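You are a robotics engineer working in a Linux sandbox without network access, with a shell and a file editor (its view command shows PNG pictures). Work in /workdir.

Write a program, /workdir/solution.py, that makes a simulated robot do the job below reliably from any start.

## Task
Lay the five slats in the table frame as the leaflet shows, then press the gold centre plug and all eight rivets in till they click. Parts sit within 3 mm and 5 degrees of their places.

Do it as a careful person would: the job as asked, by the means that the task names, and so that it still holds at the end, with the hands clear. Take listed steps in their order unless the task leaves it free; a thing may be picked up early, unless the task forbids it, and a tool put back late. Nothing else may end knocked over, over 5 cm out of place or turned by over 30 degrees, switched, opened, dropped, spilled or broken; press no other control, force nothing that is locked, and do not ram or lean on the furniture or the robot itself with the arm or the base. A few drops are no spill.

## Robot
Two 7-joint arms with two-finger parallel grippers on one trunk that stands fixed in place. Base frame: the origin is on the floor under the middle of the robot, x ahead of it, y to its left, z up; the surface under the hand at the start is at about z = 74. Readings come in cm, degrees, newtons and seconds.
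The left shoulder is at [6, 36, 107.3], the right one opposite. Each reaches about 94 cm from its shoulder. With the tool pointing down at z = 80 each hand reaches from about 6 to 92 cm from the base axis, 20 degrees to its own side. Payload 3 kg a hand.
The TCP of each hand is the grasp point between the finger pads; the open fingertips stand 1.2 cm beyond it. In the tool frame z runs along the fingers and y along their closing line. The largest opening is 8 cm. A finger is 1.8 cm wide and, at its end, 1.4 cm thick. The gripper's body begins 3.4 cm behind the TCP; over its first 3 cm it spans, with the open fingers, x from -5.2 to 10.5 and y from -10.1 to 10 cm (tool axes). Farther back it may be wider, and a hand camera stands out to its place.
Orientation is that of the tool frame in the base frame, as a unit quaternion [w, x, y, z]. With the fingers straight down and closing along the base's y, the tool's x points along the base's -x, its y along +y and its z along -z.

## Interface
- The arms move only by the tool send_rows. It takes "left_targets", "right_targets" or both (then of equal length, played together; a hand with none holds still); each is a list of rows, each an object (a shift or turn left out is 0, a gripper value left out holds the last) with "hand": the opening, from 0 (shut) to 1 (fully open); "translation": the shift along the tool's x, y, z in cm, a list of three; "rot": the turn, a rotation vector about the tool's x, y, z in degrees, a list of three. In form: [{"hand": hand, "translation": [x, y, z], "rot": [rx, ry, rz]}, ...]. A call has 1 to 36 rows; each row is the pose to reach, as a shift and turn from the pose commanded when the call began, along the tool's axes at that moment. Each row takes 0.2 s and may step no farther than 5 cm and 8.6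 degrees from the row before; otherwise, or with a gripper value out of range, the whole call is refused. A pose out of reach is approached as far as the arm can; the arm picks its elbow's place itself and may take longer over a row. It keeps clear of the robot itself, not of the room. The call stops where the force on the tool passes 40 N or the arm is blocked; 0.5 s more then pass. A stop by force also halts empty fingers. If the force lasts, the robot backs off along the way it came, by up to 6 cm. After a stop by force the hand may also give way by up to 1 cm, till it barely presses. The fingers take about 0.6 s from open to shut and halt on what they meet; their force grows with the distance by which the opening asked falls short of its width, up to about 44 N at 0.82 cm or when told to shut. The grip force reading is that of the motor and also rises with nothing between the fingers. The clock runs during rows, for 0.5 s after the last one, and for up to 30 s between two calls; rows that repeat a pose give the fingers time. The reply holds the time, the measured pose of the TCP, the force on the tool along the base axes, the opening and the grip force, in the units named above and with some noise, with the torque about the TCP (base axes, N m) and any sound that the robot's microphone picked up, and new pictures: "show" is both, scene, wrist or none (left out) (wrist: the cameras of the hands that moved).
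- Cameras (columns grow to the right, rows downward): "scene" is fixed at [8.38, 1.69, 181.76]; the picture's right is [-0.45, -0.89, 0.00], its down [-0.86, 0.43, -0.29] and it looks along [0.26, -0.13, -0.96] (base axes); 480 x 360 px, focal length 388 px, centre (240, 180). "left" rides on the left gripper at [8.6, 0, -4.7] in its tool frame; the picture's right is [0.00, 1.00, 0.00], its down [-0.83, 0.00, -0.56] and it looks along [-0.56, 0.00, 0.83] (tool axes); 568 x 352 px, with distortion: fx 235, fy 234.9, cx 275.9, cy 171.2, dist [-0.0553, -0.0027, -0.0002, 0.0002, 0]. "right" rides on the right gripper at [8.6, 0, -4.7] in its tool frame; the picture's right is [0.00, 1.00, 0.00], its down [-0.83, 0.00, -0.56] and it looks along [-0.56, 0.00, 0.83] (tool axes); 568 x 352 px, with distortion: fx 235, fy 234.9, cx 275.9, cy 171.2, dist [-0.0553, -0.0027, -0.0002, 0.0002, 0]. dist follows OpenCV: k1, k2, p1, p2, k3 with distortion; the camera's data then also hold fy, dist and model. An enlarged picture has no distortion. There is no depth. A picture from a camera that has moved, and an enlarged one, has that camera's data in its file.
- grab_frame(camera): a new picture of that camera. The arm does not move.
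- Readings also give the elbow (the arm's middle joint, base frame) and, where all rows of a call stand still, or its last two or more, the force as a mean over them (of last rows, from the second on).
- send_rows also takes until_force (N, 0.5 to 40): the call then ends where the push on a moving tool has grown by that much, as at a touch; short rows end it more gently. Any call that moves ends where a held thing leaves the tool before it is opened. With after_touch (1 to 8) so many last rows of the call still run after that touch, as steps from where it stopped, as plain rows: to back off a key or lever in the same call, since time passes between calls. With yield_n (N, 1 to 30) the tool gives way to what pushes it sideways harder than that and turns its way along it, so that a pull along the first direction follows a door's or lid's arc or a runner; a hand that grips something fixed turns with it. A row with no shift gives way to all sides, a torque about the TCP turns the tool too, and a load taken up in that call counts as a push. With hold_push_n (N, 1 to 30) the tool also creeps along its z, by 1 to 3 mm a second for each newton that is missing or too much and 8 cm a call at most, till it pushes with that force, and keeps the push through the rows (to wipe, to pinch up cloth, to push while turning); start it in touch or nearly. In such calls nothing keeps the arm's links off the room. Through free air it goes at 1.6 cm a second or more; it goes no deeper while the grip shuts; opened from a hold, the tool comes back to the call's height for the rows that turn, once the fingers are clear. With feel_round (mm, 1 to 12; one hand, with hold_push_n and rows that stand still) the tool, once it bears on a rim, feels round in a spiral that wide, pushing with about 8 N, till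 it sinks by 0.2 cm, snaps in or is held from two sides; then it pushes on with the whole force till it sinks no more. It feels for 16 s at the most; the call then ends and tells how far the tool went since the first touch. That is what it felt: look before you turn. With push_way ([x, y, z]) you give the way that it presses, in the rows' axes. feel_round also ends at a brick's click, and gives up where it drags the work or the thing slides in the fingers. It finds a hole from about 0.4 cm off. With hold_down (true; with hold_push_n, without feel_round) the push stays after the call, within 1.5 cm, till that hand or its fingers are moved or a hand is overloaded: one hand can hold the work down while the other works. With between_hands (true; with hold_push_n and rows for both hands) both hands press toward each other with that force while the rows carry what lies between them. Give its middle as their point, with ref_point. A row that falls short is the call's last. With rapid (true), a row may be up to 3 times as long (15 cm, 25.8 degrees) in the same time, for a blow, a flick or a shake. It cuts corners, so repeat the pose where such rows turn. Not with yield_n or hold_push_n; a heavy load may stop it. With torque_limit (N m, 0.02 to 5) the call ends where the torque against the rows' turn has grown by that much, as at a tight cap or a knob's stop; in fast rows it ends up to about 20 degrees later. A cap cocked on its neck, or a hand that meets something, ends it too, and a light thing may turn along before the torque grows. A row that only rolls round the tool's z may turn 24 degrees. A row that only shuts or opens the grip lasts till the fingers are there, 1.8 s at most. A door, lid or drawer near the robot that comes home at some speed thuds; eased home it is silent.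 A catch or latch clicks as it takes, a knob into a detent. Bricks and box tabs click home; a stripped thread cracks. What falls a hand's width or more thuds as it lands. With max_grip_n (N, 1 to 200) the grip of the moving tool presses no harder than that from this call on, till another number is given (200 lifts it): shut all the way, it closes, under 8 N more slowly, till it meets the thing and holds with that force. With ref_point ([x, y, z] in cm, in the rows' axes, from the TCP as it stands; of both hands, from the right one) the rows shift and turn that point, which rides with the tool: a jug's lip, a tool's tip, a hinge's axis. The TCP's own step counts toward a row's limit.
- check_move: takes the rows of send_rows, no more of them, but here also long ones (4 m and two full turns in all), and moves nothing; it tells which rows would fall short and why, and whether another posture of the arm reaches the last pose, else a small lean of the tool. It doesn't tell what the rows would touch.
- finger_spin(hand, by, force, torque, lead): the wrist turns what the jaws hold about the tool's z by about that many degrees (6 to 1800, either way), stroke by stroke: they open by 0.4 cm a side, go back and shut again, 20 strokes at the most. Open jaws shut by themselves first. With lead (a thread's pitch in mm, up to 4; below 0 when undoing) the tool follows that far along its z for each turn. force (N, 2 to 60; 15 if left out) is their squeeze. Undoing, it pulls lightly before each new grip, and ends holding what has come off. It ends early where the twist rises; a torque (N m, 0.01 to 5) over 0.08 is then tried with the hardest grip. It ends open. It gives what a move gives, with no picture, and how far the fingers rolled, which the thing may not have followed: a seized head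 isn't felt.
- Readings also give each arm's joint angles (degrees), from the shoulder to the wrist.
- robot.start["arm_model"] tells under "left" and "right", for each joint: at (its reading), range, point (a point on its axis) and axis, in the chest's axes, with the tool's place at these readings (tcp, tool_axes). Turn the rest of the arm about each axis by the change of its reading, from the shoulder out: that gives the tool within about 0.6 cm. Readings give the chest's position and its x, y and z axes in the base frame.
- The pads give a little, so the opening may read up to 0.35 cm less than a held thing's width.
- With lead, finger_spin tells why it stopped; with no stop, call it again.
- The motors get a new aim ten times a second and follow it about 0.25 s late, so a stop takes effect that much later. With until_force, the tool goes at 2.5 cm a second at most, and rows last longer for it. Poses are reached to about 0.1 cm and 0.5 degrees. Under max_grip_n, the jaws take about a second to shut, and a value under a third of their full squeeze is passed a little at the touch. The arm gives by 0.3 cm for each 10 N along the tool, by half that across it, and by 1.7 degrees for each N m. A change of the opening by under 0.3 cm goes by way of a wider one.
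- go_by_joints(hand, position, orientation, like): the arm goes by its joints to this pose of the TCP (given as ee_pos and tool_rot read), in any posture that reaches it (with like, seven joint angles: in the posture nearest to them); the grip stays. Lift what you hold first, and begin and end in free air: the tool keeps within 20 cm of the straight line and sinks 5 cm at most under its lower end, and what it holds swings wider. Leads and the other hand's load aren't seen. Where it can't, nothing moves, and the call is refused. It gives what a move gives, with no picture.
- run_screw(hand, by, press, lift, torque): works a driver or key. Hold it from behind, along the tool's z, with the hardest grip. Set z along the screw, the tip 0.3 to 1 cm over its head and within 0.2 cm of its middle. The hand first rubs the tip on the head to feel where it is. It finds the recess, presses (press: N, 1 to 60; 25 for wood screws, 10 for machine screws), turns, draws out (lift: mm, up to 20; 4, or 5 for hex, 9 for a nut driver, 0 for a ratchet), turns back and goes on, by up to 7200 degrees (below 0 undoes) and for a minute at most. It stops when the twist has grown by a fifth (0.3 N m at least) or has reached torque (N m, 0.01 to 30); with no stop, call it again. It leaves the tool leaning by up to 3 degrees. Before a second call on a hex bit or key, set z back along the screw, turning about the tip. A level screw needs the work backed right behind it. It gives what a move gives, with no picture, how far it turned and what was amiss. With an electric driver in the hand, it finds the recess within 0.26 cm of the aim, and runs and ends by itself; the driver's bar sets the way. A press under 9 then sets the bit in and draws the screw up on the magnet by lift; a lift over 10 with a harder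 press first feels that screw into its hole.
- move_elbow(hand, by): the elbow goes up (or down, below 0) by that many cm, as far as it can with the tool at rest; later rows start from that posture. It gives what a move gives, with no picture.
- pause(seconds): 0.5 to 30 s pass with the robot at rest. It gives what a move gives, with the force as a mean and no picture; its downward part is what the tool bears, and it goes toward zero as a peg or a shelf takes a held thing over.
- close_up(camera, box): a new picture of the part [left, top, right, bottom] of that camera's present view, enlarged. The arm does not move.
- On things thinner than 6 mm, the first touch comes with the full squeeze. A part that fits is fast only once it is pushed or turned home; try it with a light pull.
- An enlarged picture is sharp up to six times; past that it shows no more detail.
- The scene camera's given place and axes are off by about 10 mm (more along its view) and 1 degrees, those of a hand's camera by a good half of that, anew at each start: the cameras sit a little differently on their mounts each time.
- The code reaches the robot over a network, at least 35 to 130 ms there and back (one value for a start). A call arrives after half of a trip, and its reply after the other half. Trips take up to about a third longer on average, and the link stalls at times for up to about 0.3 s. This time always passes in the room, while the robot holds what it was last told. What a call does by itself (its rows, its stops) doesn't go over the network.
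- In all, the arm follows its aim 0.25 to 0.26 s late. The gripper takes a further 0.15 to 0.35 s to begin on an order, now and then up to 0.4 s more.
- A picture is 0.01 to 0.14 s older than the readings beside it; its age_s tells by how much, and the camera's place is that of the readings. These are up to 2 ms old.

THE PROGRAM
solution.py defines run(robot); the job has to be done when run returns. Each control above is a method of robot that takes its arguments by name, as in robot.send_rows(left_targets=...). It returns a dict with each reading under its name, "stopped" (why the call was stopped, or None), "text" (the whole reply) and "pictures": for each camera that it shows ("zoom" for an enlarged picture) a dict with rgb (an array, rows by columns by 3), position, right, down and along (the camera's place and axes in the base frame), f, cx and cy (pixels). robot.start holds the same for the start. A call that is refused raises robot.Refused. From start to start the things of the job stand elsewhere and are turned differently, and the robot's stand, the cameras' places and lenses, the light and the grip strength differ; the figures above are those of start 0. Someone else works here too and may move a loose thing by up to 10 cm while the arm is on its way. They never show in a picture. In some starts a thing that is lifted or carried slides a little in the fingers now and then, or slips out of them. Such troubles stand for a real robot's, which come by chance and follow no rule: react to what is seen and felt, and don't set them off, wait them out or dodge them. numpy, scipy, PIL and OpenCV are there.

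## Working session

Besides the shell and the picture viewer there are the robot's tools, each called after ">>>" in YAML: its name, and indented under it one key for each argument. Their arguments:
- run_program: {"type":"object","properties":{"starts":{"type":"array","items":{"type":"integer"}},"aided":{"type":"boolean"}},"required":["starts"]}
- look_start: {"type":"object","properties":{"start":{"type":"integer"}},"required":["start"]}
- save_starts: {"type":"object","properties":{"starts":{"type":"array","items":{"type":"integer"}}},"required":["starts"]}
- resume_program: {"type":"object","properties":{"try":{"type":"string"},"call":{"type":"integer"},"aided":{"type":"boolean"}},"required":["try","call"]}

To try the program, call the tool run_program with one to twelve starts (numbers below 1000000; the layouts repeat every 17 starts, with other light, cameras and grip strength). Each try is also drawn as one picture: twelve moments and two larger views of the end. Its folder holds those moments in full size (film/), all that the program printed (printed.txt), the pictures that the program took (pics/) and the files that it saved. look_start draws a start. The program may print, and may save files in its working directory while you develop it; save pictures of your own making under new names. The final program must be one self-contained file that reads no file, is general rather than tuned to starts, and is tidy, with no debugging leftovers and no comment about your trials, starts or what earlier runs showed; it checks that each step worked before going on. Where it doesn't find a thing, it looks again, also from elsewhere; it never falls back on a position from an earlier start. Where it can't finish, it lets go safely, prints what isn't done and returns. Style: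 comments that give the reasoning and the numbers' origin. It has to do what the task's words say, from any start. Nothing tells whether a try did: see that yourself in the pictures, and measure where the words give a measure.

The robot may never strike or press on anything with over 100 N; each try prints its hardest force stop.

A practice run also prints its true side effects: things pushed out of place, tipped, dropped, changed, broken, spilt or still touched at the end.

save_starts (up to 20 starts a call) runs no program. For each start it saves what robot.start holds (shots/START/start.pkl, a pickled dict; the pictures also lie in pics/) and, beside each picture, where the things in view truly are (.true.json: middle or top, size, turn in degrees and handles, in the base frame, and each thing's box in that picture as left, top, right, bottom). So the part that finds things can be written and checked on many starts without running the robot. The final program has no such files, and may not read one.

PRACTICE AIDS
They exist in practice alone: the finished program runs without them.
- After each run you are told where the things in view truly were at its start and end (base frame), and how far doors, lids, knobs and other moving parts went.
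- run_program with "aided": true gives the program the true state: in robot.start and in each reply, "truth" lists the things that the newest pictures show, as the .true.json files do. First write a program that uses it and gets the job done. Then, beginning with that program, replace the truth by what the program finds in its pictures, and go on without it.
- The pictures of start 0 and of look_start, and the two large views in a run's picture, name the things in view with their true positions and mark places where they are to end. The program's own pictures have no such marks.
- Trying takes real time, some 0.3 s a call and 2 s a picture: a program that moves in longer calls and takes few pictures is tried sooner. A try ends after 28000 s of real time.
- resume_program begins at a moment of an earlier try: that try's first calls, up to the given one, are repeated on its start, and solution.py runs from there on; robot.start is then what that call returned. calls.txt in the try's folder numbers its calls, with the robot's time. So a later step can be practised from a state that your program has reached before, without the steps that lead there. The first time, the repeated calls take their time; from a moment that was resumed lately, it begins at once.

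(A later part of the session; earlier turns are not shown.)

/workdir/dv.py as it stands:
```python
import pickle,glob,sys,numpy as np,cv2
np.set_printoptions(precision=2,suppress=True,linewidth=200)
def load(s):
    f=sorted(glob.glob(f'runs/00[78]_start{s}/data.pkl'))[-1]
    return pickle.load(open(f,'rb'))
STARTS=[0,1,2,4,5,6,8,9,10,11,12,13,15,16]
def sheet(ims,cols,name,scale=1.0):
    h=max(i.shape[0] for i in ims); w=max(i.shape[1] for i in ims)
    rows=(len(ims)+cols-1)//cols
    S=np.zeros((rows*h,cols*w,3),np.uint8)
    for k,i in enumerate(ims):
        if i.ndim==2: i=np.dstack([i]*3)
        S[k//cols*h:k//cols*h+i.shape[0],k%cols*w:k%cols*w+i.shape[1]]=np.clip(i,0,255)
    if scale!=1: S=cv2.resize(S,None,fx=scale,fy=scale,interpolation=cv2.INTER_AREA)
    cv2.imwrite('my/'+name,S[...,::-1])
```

```bash
cd /workdir && cat src/g_job.py
```

```text
# ---------------------------------------------------------------- taking and leaving

class Handler(Scout):
    """Takes parts up in a grip that they can be fitted in, and puts them down again."""

    def best_release(self, arm, held, solids, goals):
        """Of the goals (cost, pose, ...), the best that the hand has room for, and its cost."""
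        back = held.pose.inverse()
        points = hand_points(held.kind.width, held.kind.width + 0.8)
        return cheapest(
            goals, lambda goal: goal[0] + awkwardness(arm, goal[1] * back),
            lambda goal: 0 if approach_room(arm, goal[1] * back, points, solids) > 0.12 else math.inf)

    def delivery(self, arm, held, solids):
        """Where to fit a held part: (cost, its pose when let go, the place), and the whole cost."""
        kind, places = held.kind, self.bench.free_places(held.kind)
        poses = [self.bench.frame * place.pose for place in places]
        if kind in SLATS:
            far = [np.linalg.norm(pose.p - arm.shoulder) / 5 for pose in poses]
            spins, heights = (0, 180) if kind is LONG else (0,), (2.0,)
        else:  # the holes that the other arm would find hardest come first
            other = self.robot.arms[arm is self.robot.left]
            far = [-np.linalg.norm(pose.p - other.shoulder) / 5 for pose in poses]
            spins, heights = range(0, 360, 15), (0.25, 0.45, 0.65, 0.85, 1.1)
        return self.best_release(arm, held, solids, [
            (cost - min(far) + 2 * height, pose.nudged([0, 0, height, 0, 0, spin]), place)
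            for place, pose, cost in zip(places, poses, far) for spin in spins for height in heights])

    def resting_pose(self, arm):
        """A free spot beside the frame for the held part, lying as it did when it was taken."""
        kind, board, things = arm.held.kind, self.bench.board, self.bench.things()
        lie = np.eye(3) if kind in SLATS else arm.taken.pose.R
        height = BOARD_Z - (kind.corners @ lie[2]).min()
        goals = []
        for x, y, yaw in itertools.product((0, 8, -8), (26, 29, 23, 32, 20), range(0, 360, 15)):
            pose = Pose(board.to_base([x, y * arm.sign, height]), turn(yaw * UP) @ lie)
            room = clearance(pose.to_base(kind.skin), things, 6)
            if room > 0.5:
                # A lying pin is taken best along the board, the hand leaning over its head.
                leaning = Pose(pose.p, tool_axes(heading(pose.R[:, 2]), 40))
                crosswise = 0 if kind in SLATS else abs(pose.R[1, 2]) + (not arm.reaches(leaning))
                goals.append((abs(x) / 8 - room + 4 * crosswise, pose))
        goal, _ = self.best_release(arm, arm.held, self.bench.solids(), [
            (cost, pose.raised(0.2)) for cost, pose in goals])
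        return goal[1].raised(-0.2) if goal else arm.taken.pose

    def choose_grip(self, part, grips, to_fit):
        """The best arm and grip for a part, or None; to_fit counts the delivery in that grip too."""
        solids, known = self.bench.solids(without=part), {}

        def first_cost(option):
            arm, grip = option
            return grip.cost + awkwardness(arm, grip.tool(part.pose)) + 3 * arms.index(arm)

        def further_cost(option):
            arm, grip = option
            points = hand_points(part.kind.width - 0.2, grip.opening)
            cost = crowding(approach_room(arm, grip.tool(part.pose), points, solids))
            # A pin is round, so its spin in the fingers makes no difference later on.
            key = (arm, *grip.held.p, *grip.held.R[:, 2 if part.kind in PINS else 0].round(2))
            if to_fit and cost < math.inf and key not in known:
                known[key] = self.delivery(arm, Part(part.kind, grip.held), solids)[1]
            return cost + known.get(key, 0)

        arms = self.arms_for(part.pose.p)
        return cheapest(itertools.product(arms, grips), first_cost, further_cost)[0]

    def fetch(self, kind):
        """Takes up a part of this kind; one that lies badly is first moved to a better spot."""
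        bench = self.bench
        if not any(part.kind is kind for part in bench.loose):
            self.search(kind)
        # A fallen pin needs a leaning hand, so it comes while there is a choice of holes.
        part = min((part for part in bench.loose if part.kind is kind), key=lambda part: (
            part.failures // 2, part.upright, self.arms_for(part.pose.p)[0] is not self.active))
        part.failures += 1
        views = self.look_closely(self.arms_for(part.pose.p)[0], kind, part.pose)
        found = self.measure(views, kind, part.pose)
        if found is None:
            self.unsure_at = part.pose.p
            raise Trouble(f"the {kind.name} is not where it was")
        part.doubted &= np.linalg.norm(found.pose.p - part.pose.p) < 0.2  # it was a false alarm
        part.pose = found.pose
        grips = list(slat_grips(part) if kind in SLATS else pin_grips(part))
        choice = self.choose_grip(part, grips, to_fit=True)
        if choice:
            return self.pick(part, *choice)
        choice = self.choose_grip(part, grips if kind in SLATS else rough_grips(part), to_fit=False)
        if choice:
            self.pick(part, *choice)
            self.set_down(choice[0])
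        else:
            self.drag(part)
        raise Trouble(f"the {kind.name} had to be moved for a better grip")

    def last_look(self, arm, part):
        """Someone may have moved the part while the hand was on its way."""
        kind, skin = part.kind, part.pose.to_base(part.kind.skin)
        view = arm.picture(box(skin.min(0) - 1, skin.max(0) + 1) if kind in PINS else
                           np.concatenate([around(point, 1.0) for point in skin]))
        fit, view = (fit_slat, view) if kind in SLATS else (fit_pin, view.behind(self.bench.screens()))
        pose, quality = fit([view], kind, part.pose, 0.5, [0.3, 0.3, 0, 0, 0, 1])
        # From so close a wall can hide most of a pin, so the second try trusts the earlier views.
        if (quality < 0.55 or np.linalg.norm(pose.p - part.pose.p) > 0.3) and not part.doubted:
            part.doubted = True
            raise Trouble(f"the {kind.name} is not where it was")

    def pick(self, part, arm, grip):
        kind, tool = part.kind, grip.tool(part.pose)
        self.travel(arm, tool.raised(4), grip.opening)
        self.last_look(arm, part)
        part.doubted = False
        arm.settle_at(tool.raised(1.6))
        stopped = arm.move(tool, step=0.2, until_force=4)
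        if stopped and arm.pose.p[2] > tool.p[2] + 0.25:
            raise Trouble(f"the fingers met something beside the {kind.name}")
        arm.fingers(0, rows=5)
        if arm.empty or (kind in SLATS and not arm.holds(kind)):
            arm.fingers(grip.opening)
            raise Trouble(f"the fingers did not close on the {kind.name}")
        self.bench.loose.remove(part)
        arm.held, arm.taken = Part(kind, arm.pose.inverse() * part.pose), part
        # Slowly at first, and along an upright pin's axis, since it may stand in a hole.
        way = part.pose.R[:, 2] if kind in PINS and part.upright else UP
        must(arm.move(arm.aim.shifted(2.6 * way), step=0.65, rest=0))

    def let_go(self, arm, room):
        """Opens the fingers by so much and lifts them clear."""
        arm.fingers(arm.gap + 0.1 + room, rows=4)
        arm.held = None
        arm.move(arm.aim.raised(2.5), step=0.6, rest=0)

    def set_down(self, arm):
        """Puts the held part down on the bench."""
        tool = self.resting_pose(arm) * arm.held.pose.inverse()
        self.travel(arm, tool.raised(2))
        arm.move(tool, step=0.15, until_force=3)
        arm.taken.pose = arm.pose * arm.held.pose
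        self.let_go(arm, 0.8)
        self.bench.loose.append(arm.taken)

    def touching(self, points, tilts=(0,), without=None):
        """The best arm, and its poses that have the shut fingertips on these points."""
        solids, options = self.bench.solids(without), []
        for arm, yaw, tilt in itertools.product(self.arms_for(points[0]), range(0, 360, 15), tilts):
            axes = tool_axes(yaw, tilt)
            lift = fingertip_drop(axes) * UP - FINGER_TIP * axes[:, 2] * [1, 1, 0]
            options.append((arm, [Pose(point + lift, axes) for point in points]))
        best, _ = cheapest(
            options, lambda o: awkwardness(o[0], o[1][0]) + 5 * (o[0] is not self.active),
            lambda o: sum(crowding(approach_room(o[0], pose.raised(0.3), hand_points(0, 0), solids))
                          for pose in o[1]))
        if best is None:
            raise Trouble("there is no room for the fingertips")
        return best

    def drag(self, part):
        """Slides a part that the fingers can't get round to more room, by a touch on its top."""
        things, skin = self.bench.things(without=part), part.pose.to_base(part.kind.skin)
        least = min(clearance(skin, things), 0.3) - 0.05

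        def worth(shift):
            rooms = [clearance(skin + share * shift, things, 4) for share in (0.2, 0.4, 0.7, 1)]
            off_board = np.abs(self.bench.board.to_local(part.pose.p + shift))[:2] - [14, 40]
            return (rooms[-1] - np.linalg.norm(shift) / 10 - max(0, off_board.max()) / 2
                    - 100 * (min(rooms) < least))

        shift = max((turn(direction * UP) @ EX * distance
                     for direction in range(0, 360, 15) for distance in (2, 4, 7)), key=worth)
        top = part.pose.p if part.kind in SLATS else np.r_[part.pose.p[:2], skin[:, 2].max()]
        arm, (start, _) = self.touching([top, top + shift], (0, 15, -15, 30, -30), part)
        self.travel(arm, start.raised(2), 0)
        if arm.move(start.raised(-0.5), step=0.15, until_force=3):
            arm.move(arm.aim.shifted(shift), step=0.4, hold_push_n=4)
            arm.aim = arm.pose
            part.pose = part.pose.shifted(shift)

    def measure_held(self, arm, view):
        """The part may have slid or swung in the fingers; only the pads' faces fix it."""
        held, kind = arm.held, arm.held.kind
        # A stand-in with the tool's axes lets the leeway be given along those.
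        local = Pose(R=held.pose.R)
        shapes = [Shape(s.mix, local.to_base(s.corners), s.solid, s.spacing) for s in kind.shapes]
        leeway, swung = ([0.2, 0.1, 0.3, 1, 4, 0], 12) if kind in PINS else ([0.7, 0.1, 0.3, 1, 3, 1], 3)

        def doubt(start):  # slides are common, swings are rare
            return np.linalg.norm(np.multiply(start, [0.04, 0.04, swung / 100]))

        # Short searches from many starts: a long one could catch an edge behind the part.
        best, most = None, -math.inf
        for x, z, pitch in sorted(itertools.product(range(-2, 3), range(3), range(-2, 3)), key=doubt):
            if most > 0.95 - doubt((x, z, pitch)):
                break
            start = (view.tool * Pose(held.pose.p)).nudged([0.35 * x, 0, 0.3 * z, 0, swung * pitch, 0])
            fit = Fit([view], start, shapes, leeway, 0.2)
            if fit.evenness() - doubt((x, z, pitch)) > most:
                best, most = fit, fit.evenness() - doubt((x, z, pitch))
        if best.evenness() < 0.5:
            raise Trouble(f"the {kind.name} can't be made out in the fingers")
        held.pose = view.tool.inverse() * best.pose * local


# ---------------------------------------------------------------- the job

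STEM = PinKind.underside - PinKind.tip  # a pin this far over its place has its tip on the slat
MOST_TROUBLES = 12  # with one step


def must_hold(arm):
    if not arm.holds(arm.held.kind):
        raise Trouble(f"the {arm.held.kind.name} is no longer square in the fingers")


class Builder(Handler):
    """Fits the parts one by one."""

    def hover(self, arm, height, area):
        """Brings the held part to this height over a free place and pictures both.

        Returns the place, the part's pose when let go, in the frame's axes, and
        the view with the held part hidden.
        """
        for _ in range(3):
            must_hold(arm)
            goal, _ = self.delivery(arm, arm.held, self.bench.solids())
            if goal is None:
                raise Trouble(f"the {arm.held.kind.name} can't be fitted in this grip")
            _, release, place = goal
            target = self.bench.frame.to_base(place.pose.p)
            tool = Pose(target + height * UP, release.R) * arm.held.pose.inverse()
            if place.slat:
                tool = self.clear_of_hole(arm, tool, target + PinKind.underside * UP)
            self.travel(arm, tool)
            must_hold(arm)
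            before = arm.held.pose
            view = arm.picture(np.r_[around(tool.to_base(before.p), area), around(target, area)])
            self.measure_held(arm, view)
            if np.linalg.norm(turn_vector(before.R.T @ arm.held.pose.R)) < 5:
                return (place, self.bench.frame.inverse() * release,
                        view.without(map(view.tool.to_base, arm.held.pieces)))
        raise Trouble(f"the {arm.held.kind.name} keeps swinging in the fingers")

    @staticmethod
    def clear_of_hole(arm, tool, hole):
        """The tool's pose, drawn back toward its camera till the held pin doesn't cover the hole."""
        rim = hole + circle(arm.held.kind.hole_radius, 0)
        cover = [Solid(piece, 0.4) for piece in arm.held.pieces + finger_solids(arm.gap)]
        for distance in np.arange(0, 6.1, 0.5):
            pose = tool.shifted(distance * unit(tool.R[:, 0] * [1, 1, 0]))
            if not screened(arm.mount.p, pose.to_local(rim), cover).any():
                break
        return pose

    # ---- slats

    def lay_slat(self, arm):
        bench, kind = self.bench, arm.held.kind
        place, release, view = self.hover(arm, 2.6, [15, 20, 4])
        self.track_frame([view])
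        if self.frame_lost:
            raise Trouble("the table frame is not where it was")
        seat = Pose(place.pose.p, release.R)
        tool = bench.frame * seat * arm.held.pose.inverse()
        # A finger is all but as thick as the gap between two slats, so its tip stays
        # above the neighbour, and the slat settles between the spacers when let go.
        tips = tool.p[2] - fingertip_drop(tool.R)
        floor = bench.frame.p[2] + (kind.thickness if bench.fitted else 0.6)
        tool = tool.raised(max(0.0, floor + 0.1 - tips))
        arm.settle_at(tool.raised(0.8))
        arm.move(tool, step=0.15, until_force=4)
        must_hold(arm)
        self.let_go(arm, 0.5)
        # It counts as loose till it is seen to lie in its seat.
        slat = arm.taken
        slat.pose = bench.frame * seat
        bench.loose.append(slat)
        views = self.look_closely(arm, kind, slat.pose)
        found = self.measure(views, kind, slat.pose)
        if found is None:
            self.unsure_at = slat.pose.p
            raise Trouble(f"the {kind.name} is not where it was laid")
        slat.pose = found.pose
        self.track_frame(views)
        lies = bench.frame.inverse() * slat.pose
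        off = (lies.to_base(kind.top) - seat.to_base(kind.top))[[4, 13]]  # the middles of both ends
        if (np.abs(off) > [0.35, 0.25, 0.3]).any():
            raise Trouble(f"the {kind.name} does not lie in its seat")
        bench.loose.remove(slat)
        level = Pose(np.r_[lies.p[:2], seat.p[2]], turn(heading(lies.R[:, 0]) * UP))
        bench.fitted[place] = Part(kind, level)

    # ---- pins

    def find_hole(self, view, place):
        """The middle of the slat's hole over a pin's place, in the frame's axes.

        Pressing shifts the loose frame a little; the hole shows by how much.
        """
        bench, slat = self.bench, self.bench.fitted[place.slat]
        holes = slat.pose.to_base([[x, 0, 0] for x, _ in slat.kind.holes])
        number = np.linalg.norm(holes - place.pose.p, axis=1).argmin()
        pose = bench.frame * slat.pose
        fit = Fit([view.without(pieces_of(bench.fitted_parts(PINS)))], pose,
                  [slat.kind.shapes[0], slat.kind.shapes[1 + number]], [0.4, 0.3, 0, 0, 0, 0], 0.4)
        self.frame_lost = fit.share(fit.shape == 1) < 0.5
        if self.frame_lost:
            raise Trouble(f"the hole in the {slat.kind.name} is not where it was")
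        bench.frame = bench.frame.shifted(fit.pose.p - pose.p)
        return holes[number]

    def set_pin(self, arm):
        bench, kind = self.bench, arm.held.kind
        place, release, view = self.hover(arm, STEM + 2.6, [1.5, 2.5, 1.5])
        hole, rail_hole, seated = self.find_hole(view, place), place.pose.p, place.pose.p[2]
        heard = len(self.robot.sounds)

        def tool_at(point, height):
            return bench.frame * Pose([*point[:2], seated + height], release.R) * arm.held.pose.inverse()

        # One picture tells least along the line of sight, so a miss is sought that way.
        toward_camera = bench.frame.R.T @ unit(arm.pose.R[:, 0] * [1, 1, 0])
        for offset in (0, 0.2, -0.2, 0.4, -0.4):
            point = hole + offset * toward_camera
            arm.settle_at(tool_at(point, STEM + 0.4), within=0.08)
            arm.move(tool_at(point, STEM - 0.9), step=0.12, until_force=4)
            must_hold(arm)
            if arm.pose.p[2] < tool_at(point, STEM - 0.5).p[2]:
                break
        else:
            raise Trouble(f"the {kind.name} does not go into the slat")
        # If the two holes differ, the stem now draws the slat's over the rail's.
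        rail_hole = rail_hole + (point - hole) / 2
        for offset in (0, 0.2, -0.2, 0.35, -0.35):
            point = rail_hole + offset * EX
            arm.move(tool_at(point, 1.1), step=0.15, rest=0)
            if not arm.move(tool_at(point, release.p[2] - seated), step=0.1, until_force=4):
                break
            if arm.pose.p[2] < tool_at(point, 0.58).p[2]:  # 0.7 would be on top of the rail
                break
        else:
            raise Trouble(f"the {kind.name} does not go into the rail")
        must_hold(arm)
        self.let_go(arm, 0.8)
        slat = bench.fitted[place.slat]
        slat.pose.p[0] = np.clip(slat.pose.p[0], -0.1, 0.1)  # the stem's play in the holes
        bench.fitted[place] = Part(kind, place.pose)
        self.press(place, heard)

    def press(self, place, heard):
        """Presses a pin's head with the shut fingertips till it clicks.

        The barb passes at under 6 N. With no click since so many sounds were
        heard, the pin counts as loose again unless it is seen to be home.
        """
        top = self.bench.frame.to_base(place.pose.p + PinKind.top * UP)
        arm, (tool,) = self.touching([top + 0.8 * UP])
        self.travel(arm, tool.raised(1.7), 0)
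        arm.settle_at(tool.raised(0.3))
        for force in (6, 10, 16, 25):
            arm.move(tool.raised(-1.0 - force / 25), step=0.08, until_force=force)  # 10 N bend the arm 0.3 cm
            arm.move(tool.raised(-0.2), step=0.3, rest=0)
            if "snap" in self.robot.sounds[heard:]:
                return
        if not self.is_home(self.look_closely(arm, place.kind, Pose(top)), place):
            del self.bench.fitted[place]
            self.unsure_at = top
            raise Trouble(f"the {place.kind.name} did not click home")

    def is_home(self, views, place):
        """Whether a pin's head lies on its slat; resting on its barb it stands 0.45 cm higher."""
        pose = self.bench.frame * place.pose
        views = [view.behind(self.bench.screens()) for view in views]
        fit = Fit(views, pose, place.kind.shapes[:1], [0.3, 0.3, 0.5, 0, 0, 0], 0.5)
        return fit.share() > 0.5 and (np.abs(fit.pose.p - pose.p) < [0.3, 0.3, 0.2]).all()

    def inspect(self):
        """Looks the finished top over, and presses again where a pin doesn't look home."""
        bench = self.bench
        views = self.look(self.active, bench.frame.to_base(box([-9, -14, 1], [9, 14, 3])), [
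            (bench.frame.p, sight(direction, 35), 27) for direction in (45, -45)])
        self.track_frame(views)
        if self.frame_lost:
            raise Trouble("the slats are not where they were")
        for place in PLACES:
            if place.slat and place in bench.fitted and not self.is_home(views, place):
                self.press(place, len(self.robot.sounds))

    # ---- the whole

    def recover(self):
        """After a trouble: lifts the hand clear and makes sure of what is in doubt."""
        arm = self.active
        arm.move(no_lower_than(arm.aim, self.bench.board.p[2] + CARRY_Z), step=0.8)
        if arm.held and arm.empty:
            arm.held, self.unsure_at = None, arm.pose.p
        elif arm.held:
            arm.held.failures += 1
            if arm.held.kind in SLATS or arm.held.failures > 2 or not arm.holds(arm.held.kind):
                self.set_down(arm)
        if self.frame_lost:
            self.find_frame_again(arm)
        if self.unsure_at is not None:
            self.scan_round(self.unsure_at)
            self.unsure_at = None

    def persist(self, step, *arguments):
        """Runs a step, again and again if it meets trouble."""
        for self.troubles in range(MOST_TROUBLES):
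            try:
                if self.troubles and self.bench:
                    self.recover()
                return step(*arguments)
            except Trouble as trouble:
                print("trying again:", trouble)
                last = trouble
        raise last

    def fit_next(self, kind):
        if not self.active.held:
            self.fetch(kind)
        (self.lay_slat if kind in SLATS else self.set_pin)(self.active)

    def build(self):
        self.persist(self.find_bench)
        for arm in self.robot.arms:
            self.persist(self.calibrate_camera, arm)
            self.persist(self.scan_side, arm)
        for _ in range(3):
            for kind in KINDS:
                while self.bench.free_places(kind):
                    self.persist(self.fit_next, kind)
            self.persist(self.inspect)
            if len(self.bench.fitted) == len(PLACES):
                return

    def withdraw(self):
        """Puts down what is still held and takes the hand away from the work."""
        if self.active and self.active.held:
            self.set_down(self.active)
        self.park()

    def undone(self):
        fitted = self.bench.fitted if self.bench else {}
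        return [place.kind.name for place in PLACES if place not in fitted]


def run(robot):
    builder = Builder(robot)
    for step in (builder.build, lambda: builder.persist(builder.withdraw)):
        try:
            step()
        except Trouble as trouble:
            print("gave up:", trouble)
    undone = builder.undone()
    print("not done: " + ", ".join(undone) if undone else "done: all slats laid, all pins home")
```

```bash
cd /workdir && cat ed.py lg.sh vw.py off.py t21.py; ls; ls runs | tail -30
```

```text
def sub(f,a,b):
    f='/workdir/src/'+f; s=open(f).read(); assert s.count(a)==1,(f,a,s.count(a)); open(f,'w').write(s.replace(a,b))
def between(f,a,b,new):
    f='/workdir/src/'+f; s=open(f).read(); i=s.index(a); j=s.index(b,i) if b else len(s); open(f,'w').write(s[:i]+new+s[j:])
#!/bin/bash
# lg.sh RUN : short log; lg.sh RUN a b : full lines a..b
f=/workdir/runs/$1/log.txt
if [ -z "$2" ]; then grep -n 'trying\|gave\|not done\|STOP.*\(left the\|blocked\)\|Error\|> fit_next' $f | cut -c1-120 | sed 's/ F \[.*STOP/ STOP/'
else sed -n "$2,$3p" $f | sed -e 's/ el \[.*q \[[^]]*\]//' -e 's/; the commanded.*//' -e 's/stopped in row \([0-9]*\) ([a-z]* hand)/r\1/' -e 's/  */ /g' | grep -v '^ *# pic\|> track_frame\|> measure_held\|> choose_grip\|^ <[a-z ]* P\[' | cut -c1-${W:-150}; fi
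"""vw.py RUN out cols items...   item: v12 (view) or f7 (fit overlay)"""
import sys,pickle,glob
from off import *
from PIL import Image
def load_run(run):
    d=pickle.load(open(f'runs/{run}/data.pkl','rb')); files=sorted(glob.glob(f'runs/{run}/pics/*_zoom.png'),key=lambda f:int(f.split('/')[-1].split('_')[0]))
    def view(n):
        v=d['views'][n]; a=FakeArm(v['side'],Pose(*v['m'])); a.given_mount=Pose(*v['gm']); a.white_balance=v['wb']; a.pose=Pose(v['p'],v['R']); a.gap=v['gap']
        w=View(a,dict(v['pic'],rgb=np.array(Image.open(files[n]).convert('RGB')))); w.number=n; return w
    return d,view
if __name__=='__main__':
    d,view=load_run(sys.argv[1]); ims=[]
    for it in sys.argv[4:]:
        n=int(it[1:])
        if it[0]=='v': ims.append(np.clip(view(n).rgb,0,255).astype(np.uint8))
        else:
            f=d['fits'][n]; at=0
            for k,c in zip(f['views'],f['counts']):
                v=view(k); im=np.clip(v.rgb,0,255).astype(np.uint8).copy()
                for u,h in zip(v.project(Pose(*f['pose']).to_base(f['points'][at:at+c])),f['hits'][at:at+c]): cv2.circle(im,(int(round(u[0])),int(round(u[1]))),1,(0,255,255) if h else (255,0,0),-1)
                at+=c; ims.append(im)
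    sheet(ims,int(sys.argv[3]),sys.argv[2])
"""offline harness: fake arms on saved views"""
from dv import *
import glob as _g
src=''.join(open(f).read() for f in sorted(_g.glob('src/[a-g]_*.py')))
exec(compile(src,'src','exec'),globals())
class FakeArm:
    def __init__(s,side,mount):
        s.side=side; s.mount=s.given_mount=mount; s.white_balance=np.ones(3,np.float32); s.sign=1 if side=='left' else -1
def views_of(d):
    arms={}; out=[]
    for v in d['views']:
        a=arms.setdefault(v['side'],FakeArm(v['side'],Pose(v['mp'],v['mR'])))
        a.pose=Pose(v['p'],v['R']); a.gap=v['gap']
        w=View(a,v['pic']); w.tag=v['tag']; w.truth=v['truth']; out.append(w)
    return arms,out
def truth(d,key): return [t for t in d['truth'] if key in t['name']]
def draw(view,items,k=1,edges=None,mask=False):
    im=np.clip(view.rgb,0,255).astype(np.uint8).copy()
    if mask: im[view.free==0]//=2
    im=cv2.resize(im,None,fx=k,fy=k,interpolation=cv2.INTER_CUBIC)
    for pose,shapes in items:
        P,N,S=outline(view,pose,shapes); u=(view.project(pose.to_base(P))+.5)*k-.5
        for a in u: cv2.circle(im,(int(round(a[0])),int(round(a[1]))),0,(0,255,255),-1)
    if edges is not None:
        for a in (edges.pixels[edges.found]+.5)*k-.5: cv2.circle(im,(int(round(a[0])),int(round(a[1]))),0,(255,0,0),-1)
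    return im
def calibrated(s):
    cal=pickle.load(open('my/cal.pkl','rb')); d=load(s); arms,V=views_of(d)
    for side,a in arms.items():
        c=cal[s,side]; a.mount=Pose(*c[:2]); a.F=Pose(*c[2:])
        v=[v for v in V if v.arm is a and v.tag=='cal'][0]
        G=a.F.to_base(ground_grid([-10,-10],[10,10],BOARD_Z,.5)); u=v.project(G); px=sample(v.rgb,u)[v.sees(u)]
        g=px[:,1]/(px[:,0]+1); m=np.median(px[g>np.percentile(g,70)],0); a.white_balance=(np.array([.86,1,.88])*m[1]/m).astype(np.float32)
    for v in V: v.rgb=v.rgb*v.arm.white_balance
    return d,arms,V
"""offline: lying pin anywhere, one hole left"""
from off import *
import time,sys
from multiprocessing import Pool
class C:
    def __init__(s,st): s.start=st
def scene(s):
    b=Builder(C(pickle.load(open(f'shots/{s}/start.pkl','rb')))); fp,fR,lp,lR,parts=pickle.load(open(f'my/scene{s}.pkl','rb'))
    b.bench=Bench(Pose(fp,fR)); b.bench.leaflet=Pose(lp,lR); b.active=b.robot.left
    b.bench.loose=[Part([k for k in KINDS if k.name==n][0],Pose(p,R)) for n,p,R in parts]
    return b
def lying(kind,board,x,y,yaw):
    R=turn(yaw*UP)@turn((79 if kind is RIVET else 71.5)*EY)
    ground=BOARD_Z if abs(x)<16 and abs(y)<42 else TABLE_Z
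    return Part(kind,Pose(board.to_base([x,y,ground-(kind.corners@R[2]).min()]),R))
def desc(b,part,ch):
    arm,g=ch; t=g.tool(part.pose)
    return '%s pitch %.0f lean %.0f yaw %.0f'%(arm.side[0],np.degrees(np.arctan2(-g.held.R[0,2],-g.held.R[2,2])),lean_of(t),arm.yaw_and_lean(t)[0])
def case(n):
    rng=np.random.default_rng(n); s=[0,1,2,4,5,6,8,9,10,11,12,13,15,16][n%14]; b=scene(s); B=b.bench; B.loose=[]
    kind=PLUG if n%5==0 else RIVET
    free=[p for p in PLACES if p.kind is kind][rng.integers(8 if kind is RIVET else 1)]
    for p in PLACES:
        if p is not free and (kind is RIVET or p.kind in SLATS): B.fitted[p]=Part(p.kind,p.pose)
    while 1:
        part=lying(kind,B.board,rng.uniform(-16,16),rng.uniform(-45,45),rng.uniform(0,360))
        if clearance(part.pose.to_base(kind.corners),B.things()+[Solid(B.board.to_base(BOARD),-.05)])>0.0: break
    B.loose=[part]; out='%d s%d %s hole %s at %s h%.0f:'%(n,s,kind.name,free.pose.p[:2].tolist(),B.board.to_local(part.pose.p)[:2].round().tolist(),heading(part.pose.R[:,2])); t0=time.time()
    for k in range(3):
        b.troubles=k
        ch=b.choose_grip(part,list(pin_grips(part)),True)
        if ch: out+=' DIRECT '+desc(b,part,ch); break
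        ch=b.choose_grip(part,rough_grips(part),False)
        if not ch: out+=' NOGRIP'; break
        arm,g=ch; B.loose=[]; arm.held=Part(kind,g.held); arm.taken=part; b.active=arm
        part.pose=b.resting_pose(arm); arm.held=None; B.loose=[part]
        out+=' rough(%.0f)->%s h%.0f'%(angle_between(g.tool(part.pose).R[:,1],part.pose.R[:,2]),B.board.to_local(part.pose.p)[:2].round().tolist(),heading(part.pose.R[:,2]))
    return out+' t%.0f'%(time.time()-t0)
if __name__=='__main__':
    with Pool(int(sys.argv[3])) as p:
        for o in p.imap(case,range(int(sys.argv[1]),int(sys.argv[2]))): print(o,flush=True)
__pycache__
dev_collect.py
dv.py
e1.py
ed.py
geo1.py
geo2.py
geo3.py
lg.sh
lib0.py
mk.sh
mont.py
my
off.py
pics
runs
shots
solution.py
src
src_013
start0
t1.py
t10.py
t11.py
t12.py
t13.py
t14.py
t15.py
t16.py
t17.py
t18.py
t19.py
t2.py
t20.py
t21.py
t3.py
t4.py
t5.py
t6.py
t7.py
t8.py
t9.py
vw.py
x1.py
x2.py
008_start15
008_start16
008_start2
008_start4
008_start6
008_start8
009_start0
009_start2
010_start0
011_start0
011_start1
011_start2
012_start0
012_start1
012_start2
013_start0
013_start1
013_start15
013_start2
013_start4
013_start6
014_start0
015_start0
015_start1
015_start13
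015_start3
015_start5
015_start6
015_start7
015_start9
```

```bash
cd /workdir && ./lg.sh 015_start1 | head -60; echo; ./lg.sh 015_start5 | head -40
```

```text
100:> fit_next long slat
209:> fit_next middling slat
261:> fit_next middling slat
317:> fit_next short slat
356:trying again: the table frame is not where it was
376:> fit_next short slat
429:> fit_next short slat
483:> fit_next plug
558:trying again: no plug is to be found
561:> fit_next plug
642:trying again: the plug is no longer square in the fingers
644: . t709   r 9 [ 62.32 -30.43  82.03] y0 l0 F [-0.2  0.  -0.4] gap 0.00 el [ 27. -35. 132.] q [  3  27   3 124  -2  3
667:> fit_next plug
749:trying again: no plug is to be found
752:> fit_next plug
834:trying again: no plug is to be found
837:> fit_next plug
923:trying again: no plug is to be found
926:> fit_next plug
1106:trying again: the plug does not go into the slat
1109:> fit_next plug
1208:> fit_next rivet
1253:> fit_next rivet
1302:> fit_next rivet
1353:> fit_next rivet
1382:   . t1598   r 8 [56.02 -4.02 85.88] y0 l0 F [ 1.  -0.4 -0.4] gap 0.00 el [ 25. -26. 132.] q [ 24  26   8 118  -6  
1386:trying again: stopped in row 8 (right hand): the held thing left the tool; the commanded pose is now the measured o
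1409:> fit_next rivet
1465:> fit_next rivet
1516:> fit_next rivet
1566:> fit_next rivet
1620:> fit_next rivet

100:> fit_next long slat
220:> fit_next middling slat
274:> fit_next middling slat
329:> fit_next short slat
454:> fit_next short slat
511:> fit_next plug
558:> fit_next rivet
572:trying again: the rivet is not where it was
599:> fit_next rivet
644:> fit_next rivet
692:> fit_next rivet
716:   . t620   r 7 [ 74.84 -19.68  86.55] y0 l0 F [0.3 2.4 0.6] gap 0.00 el [ 33. -30. 126.] q [12 42  1 88 -1 50 13]  
720:trying again: stopped in row 7 (right hand): the held thing left the tool; the commanded pose is now the measured on
742:> fit_next rivet
787:> fit_next rivet
896:trying again: the rivet can't be made out in the fingers
899:> fit_next rivet
984:trying again: the rivet can't be made out in the fingers
987:> fit_next rivet
1072:trying again: the rivet can't be made out in the fingers
1082:> fit_next rivet
1093:trying again: the rivet is not where it was
1117:> fit_next rivet
1223:trying again: the rivet can't be made out in the fingers
1226:> fit_next rivet
1311:trying again: the rivet can't be made out in the fingers
1314:> fit_next rivet
1399:trying again: the rivet can't be made out in the fingers
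1409:> fit_next rivet
1420:trying again: the rivet is not where it was
1444:> fit_next rivet
1549:trying again: the rivet can't be made out in the fingers
1552:> fit_next rivet
1637:trying again: the rivet can't be made out in the fingers
1640:> fit_next rivet
1725:trying again: the rivet can't be made out in the fingers
1735:> fit_next rivet
1746:trying again: the rivet is not where it was
1747:gave up: the rivet is not where it was
1750:not done: rivet, rivet, rivet, rivet, rivet
```

```bash
cd /workdir && cat dv.py | head -60; ls shots | head -40; ls shots/1 shots/1/pics; python3 - <<'E'
import json,glob
for s in range(17):
    f=glob.glob(f'/workdir/shots/{s}/pics/*scene*.true.json')
    if not f: continue
    d=json.load(open(f[0]))
    if s==1: print(json.dumps(d)[:1500])
E
```

```text
import pickle,glob,sys,numpy as np,cv2
np.set_printoptions(precision=2,suppress=True,linewidth=200)
def load(s):
    f=sorted(glob.glob(f'runs/00[78]_start{s}/data.pkl'))[-1]
    return pickle.load(open(f,'rb'))
STARTS=[0,1,2,4,5,6,8,9,10,11,12,13,15,16]
def sheet(ims,cols,name,scale=1.0):
    h=max(i.shape[0] for i in ims); w=max(i.shape[1] for i in ims)
    rows=(len(ims)+cols-1)//cols
    S=np.zeros((rows*h,cols*w,3),np.uint8)
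    for k,i in enumerate(ims):
        if i.ndim==2: i=np.dstack([i]*3)
        S[k//cols*h:k//cols*h+i.shape[0],k%cols*w:k%cols*w+i.shape[1]]=np.clip(i,0,255)
    if scale!=1: S=cv2.resize(S,None,fx=scale,fy=scale,interpolation=cv2.INTER_AREA)
    cv2.imwrite('my/'+name,S[...,::-1])
0
1
10
11
12
13
14
15
16
2
3
4
5
6
7
8
9
shots/1:
pics
start.pkl

shots/1/pics:
000_left.json
000_left.png
000_left.true.json
000_right.json
000_right.png
000_right.true.json
000_scene.json
000_scene.png
000_scene.true.json
{"time_s": 0.0, "things": [{"name": "long teak slat", "centre": [61.0, 27.2, 75.8], "size": [4.0, 28.2, 1.4], "yaw": -90.0, "tilt": 0, "foot_top_z": [75.1, 76.5], "box": [146, 161, 162, 184]}, {"name": "middling teak slat", "centre": [61.0, 34.2, 75.8], "size": [4.0, 27.3, 1.4], "yaw": 90.0, "tilt": 0, "foot_top_z": [75.1, 76.5], "box": [135, 174, 187, 231]}, {"name": "middling teak slat", "centre": [61.0, -13.2, 75.8], "size": [4.0, 27.3, 1.4], "yaw": -90.0, "tilt": 0, "foot_top_z": [75.1, 76.5], "box": [223, 93, 278, 144]}, {"name": "short teak slat", "centre": [61.0, 41.2, 75.8], "size": [4.0, 21.7, 1.4], "yaw": 90.0, "tilt": 0, "foot_top_z": [75.1, 76.5], "box": [131, 193, 171, 235]}, {"name": "short teak slat", "centre": [61.0, -20.2, 75.8], "size": [4.0, 21.7, 1.4], "yaw": -90.0, "tilt": 0, "foot_top_z": [75.1, 76.5], "box": [241, 90, 282, 127]}, {"name": "black push rivet", "centre": [62.1, 56.1, 75.5], "size": [1.4, 1.4, 3.0], "yaw": 149.0, "tilt": 0, "foot_top_z": [74.0, 77.0]}, {"name": "black push rivet", "centre": [50.4, 55.6, 75.5], "size": [1.4, 1.4, 3.0], "yaw": -55.0, "tilt": 0, "foot_top_z": [74.0, 77.0]}, {"name": "black push rivet", "centre": [56.4, 56.1, 75.5], "size": [1.4, 1.4, 3.0], "yaw": 2.0, "tilt": 0, "foot_top_z": [74.0, 77.0]}, {"name": "black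 push rivet", "centre": [61.3, 51.9, 75.5], "size": [1.4, 1.4, 3.0], "yaw": -64.0, "tilt": 0, "foot_top_z": [74.0, 77.0]}, {"name": "black push rivet", "centre": [56.1, -38.7, 75.5], "size": [1.4, 1.4, 3.0], 
```

```bash
cd /workdir && W=170 ./lg.sh 015_start1 483 668 | grep -v '^ *\. t' | head -60; ls runs/015_start1; cat runs/015_start1/printed.txt | head -30
```

```text
> fit_next plug
 > fetch plug
 > search plug
 > scan left [64.93 39.01 75.1 ] [26, 30] 20
 ~ fit 114 find_leaflet [v57, v58, v59, v60, v61] n 227 share 0.77 0.77 d [ 0.34 -0.33 0. ] [ 0. 0. -1.02]
 < scan None P[93.7 6.71 74. ] y-3.9 l0.0
 > scan right [ 65.03 -24.99 75.1 ] [26, 30] 20
 < scan None P[93.7 6.71 74. ] y-3.9 l0.0
 > scan right [60.98 7.01 75.1 ] [22, 22] 20
 < scan None P[93.7 6.71 74. ] y-3.9 l0.0
 !! search no plug is to be found
 !! fetch no plug is to be found
 !! fit_next no plug is to be found
trying again: no plug is to be found
> recover
> fit_next plug
 > fetch plug
 > search plug
 > scan left [64.93 39.01 75.1 ] [26, 30] -20
 ~ fit 115 find_leaflet [v72, v73, v74, v75, v76] n 242 share 0.65 0.65 d [ 0.45 -0.31 0. ] [ 0. 0. -1.38]
 < scan None P[93.81 6.72 74. ] y-4.3 l0.0
 > scan right [ 65.03 -24.99 75.1 ] [26, 30] -20
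 < scan None P[93.81 6.72 74. ] y-4.3 l0.0
 > measure [v82, v83] plug P[ 62.32 -30.47 77.56] y4.0 l26.1
 < measure <plug P[ 62.37 -30.41 77.72] y0.0 l0.0 q0.72 f0> cpu 0.5
 < choose_grip [right, Grip(P[0. 0. 1.2] y180.0 l0.0 open 4.2 c1.0)] cpu 4.1
 > pick <plug P[ 62.37 -30.41 77.72] y0.0 l0.0 q0.76 f1> right Grip(P[0. 0. 1.2] y180.0 l0.0 open 4.2 c1.0)
 > set_pin right
 > hover right 4.70 [1.50, 2.50, 1.50]
 !! hover the plug is no longer square in the fingers
 !! set_pin the plug is no longer square in the fingers
 !! fit_next the plug is no longer square in the fingers
trying again: the plug is no longer square in the fingers
> recover
 > scan right [ 62.32 -30.43 75.1 ] [17, 17] 15
 < scan None P[93.81 6.72 74. ] y-4.3 l0.0
> fit_next plug
 > fetch plug
calls.txt
data.pkl
film
film.png
log.txt
pics
printed.txt
solution.py
trying again: the table frame is not where it was
trying again: no plug is to be found
trying again: the plug is no longer square in the fingers
trying again: no plug is to be found
trying again: no plug is to be found
trying again: no plug is to be found
trying again: the plug does not go into the slat
trying again: stopped in row 8 (right hand): the held thing left the tool
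done: all slats laid, all pins home
pictures 192 calls 661 snaps 9 other sounds []
```

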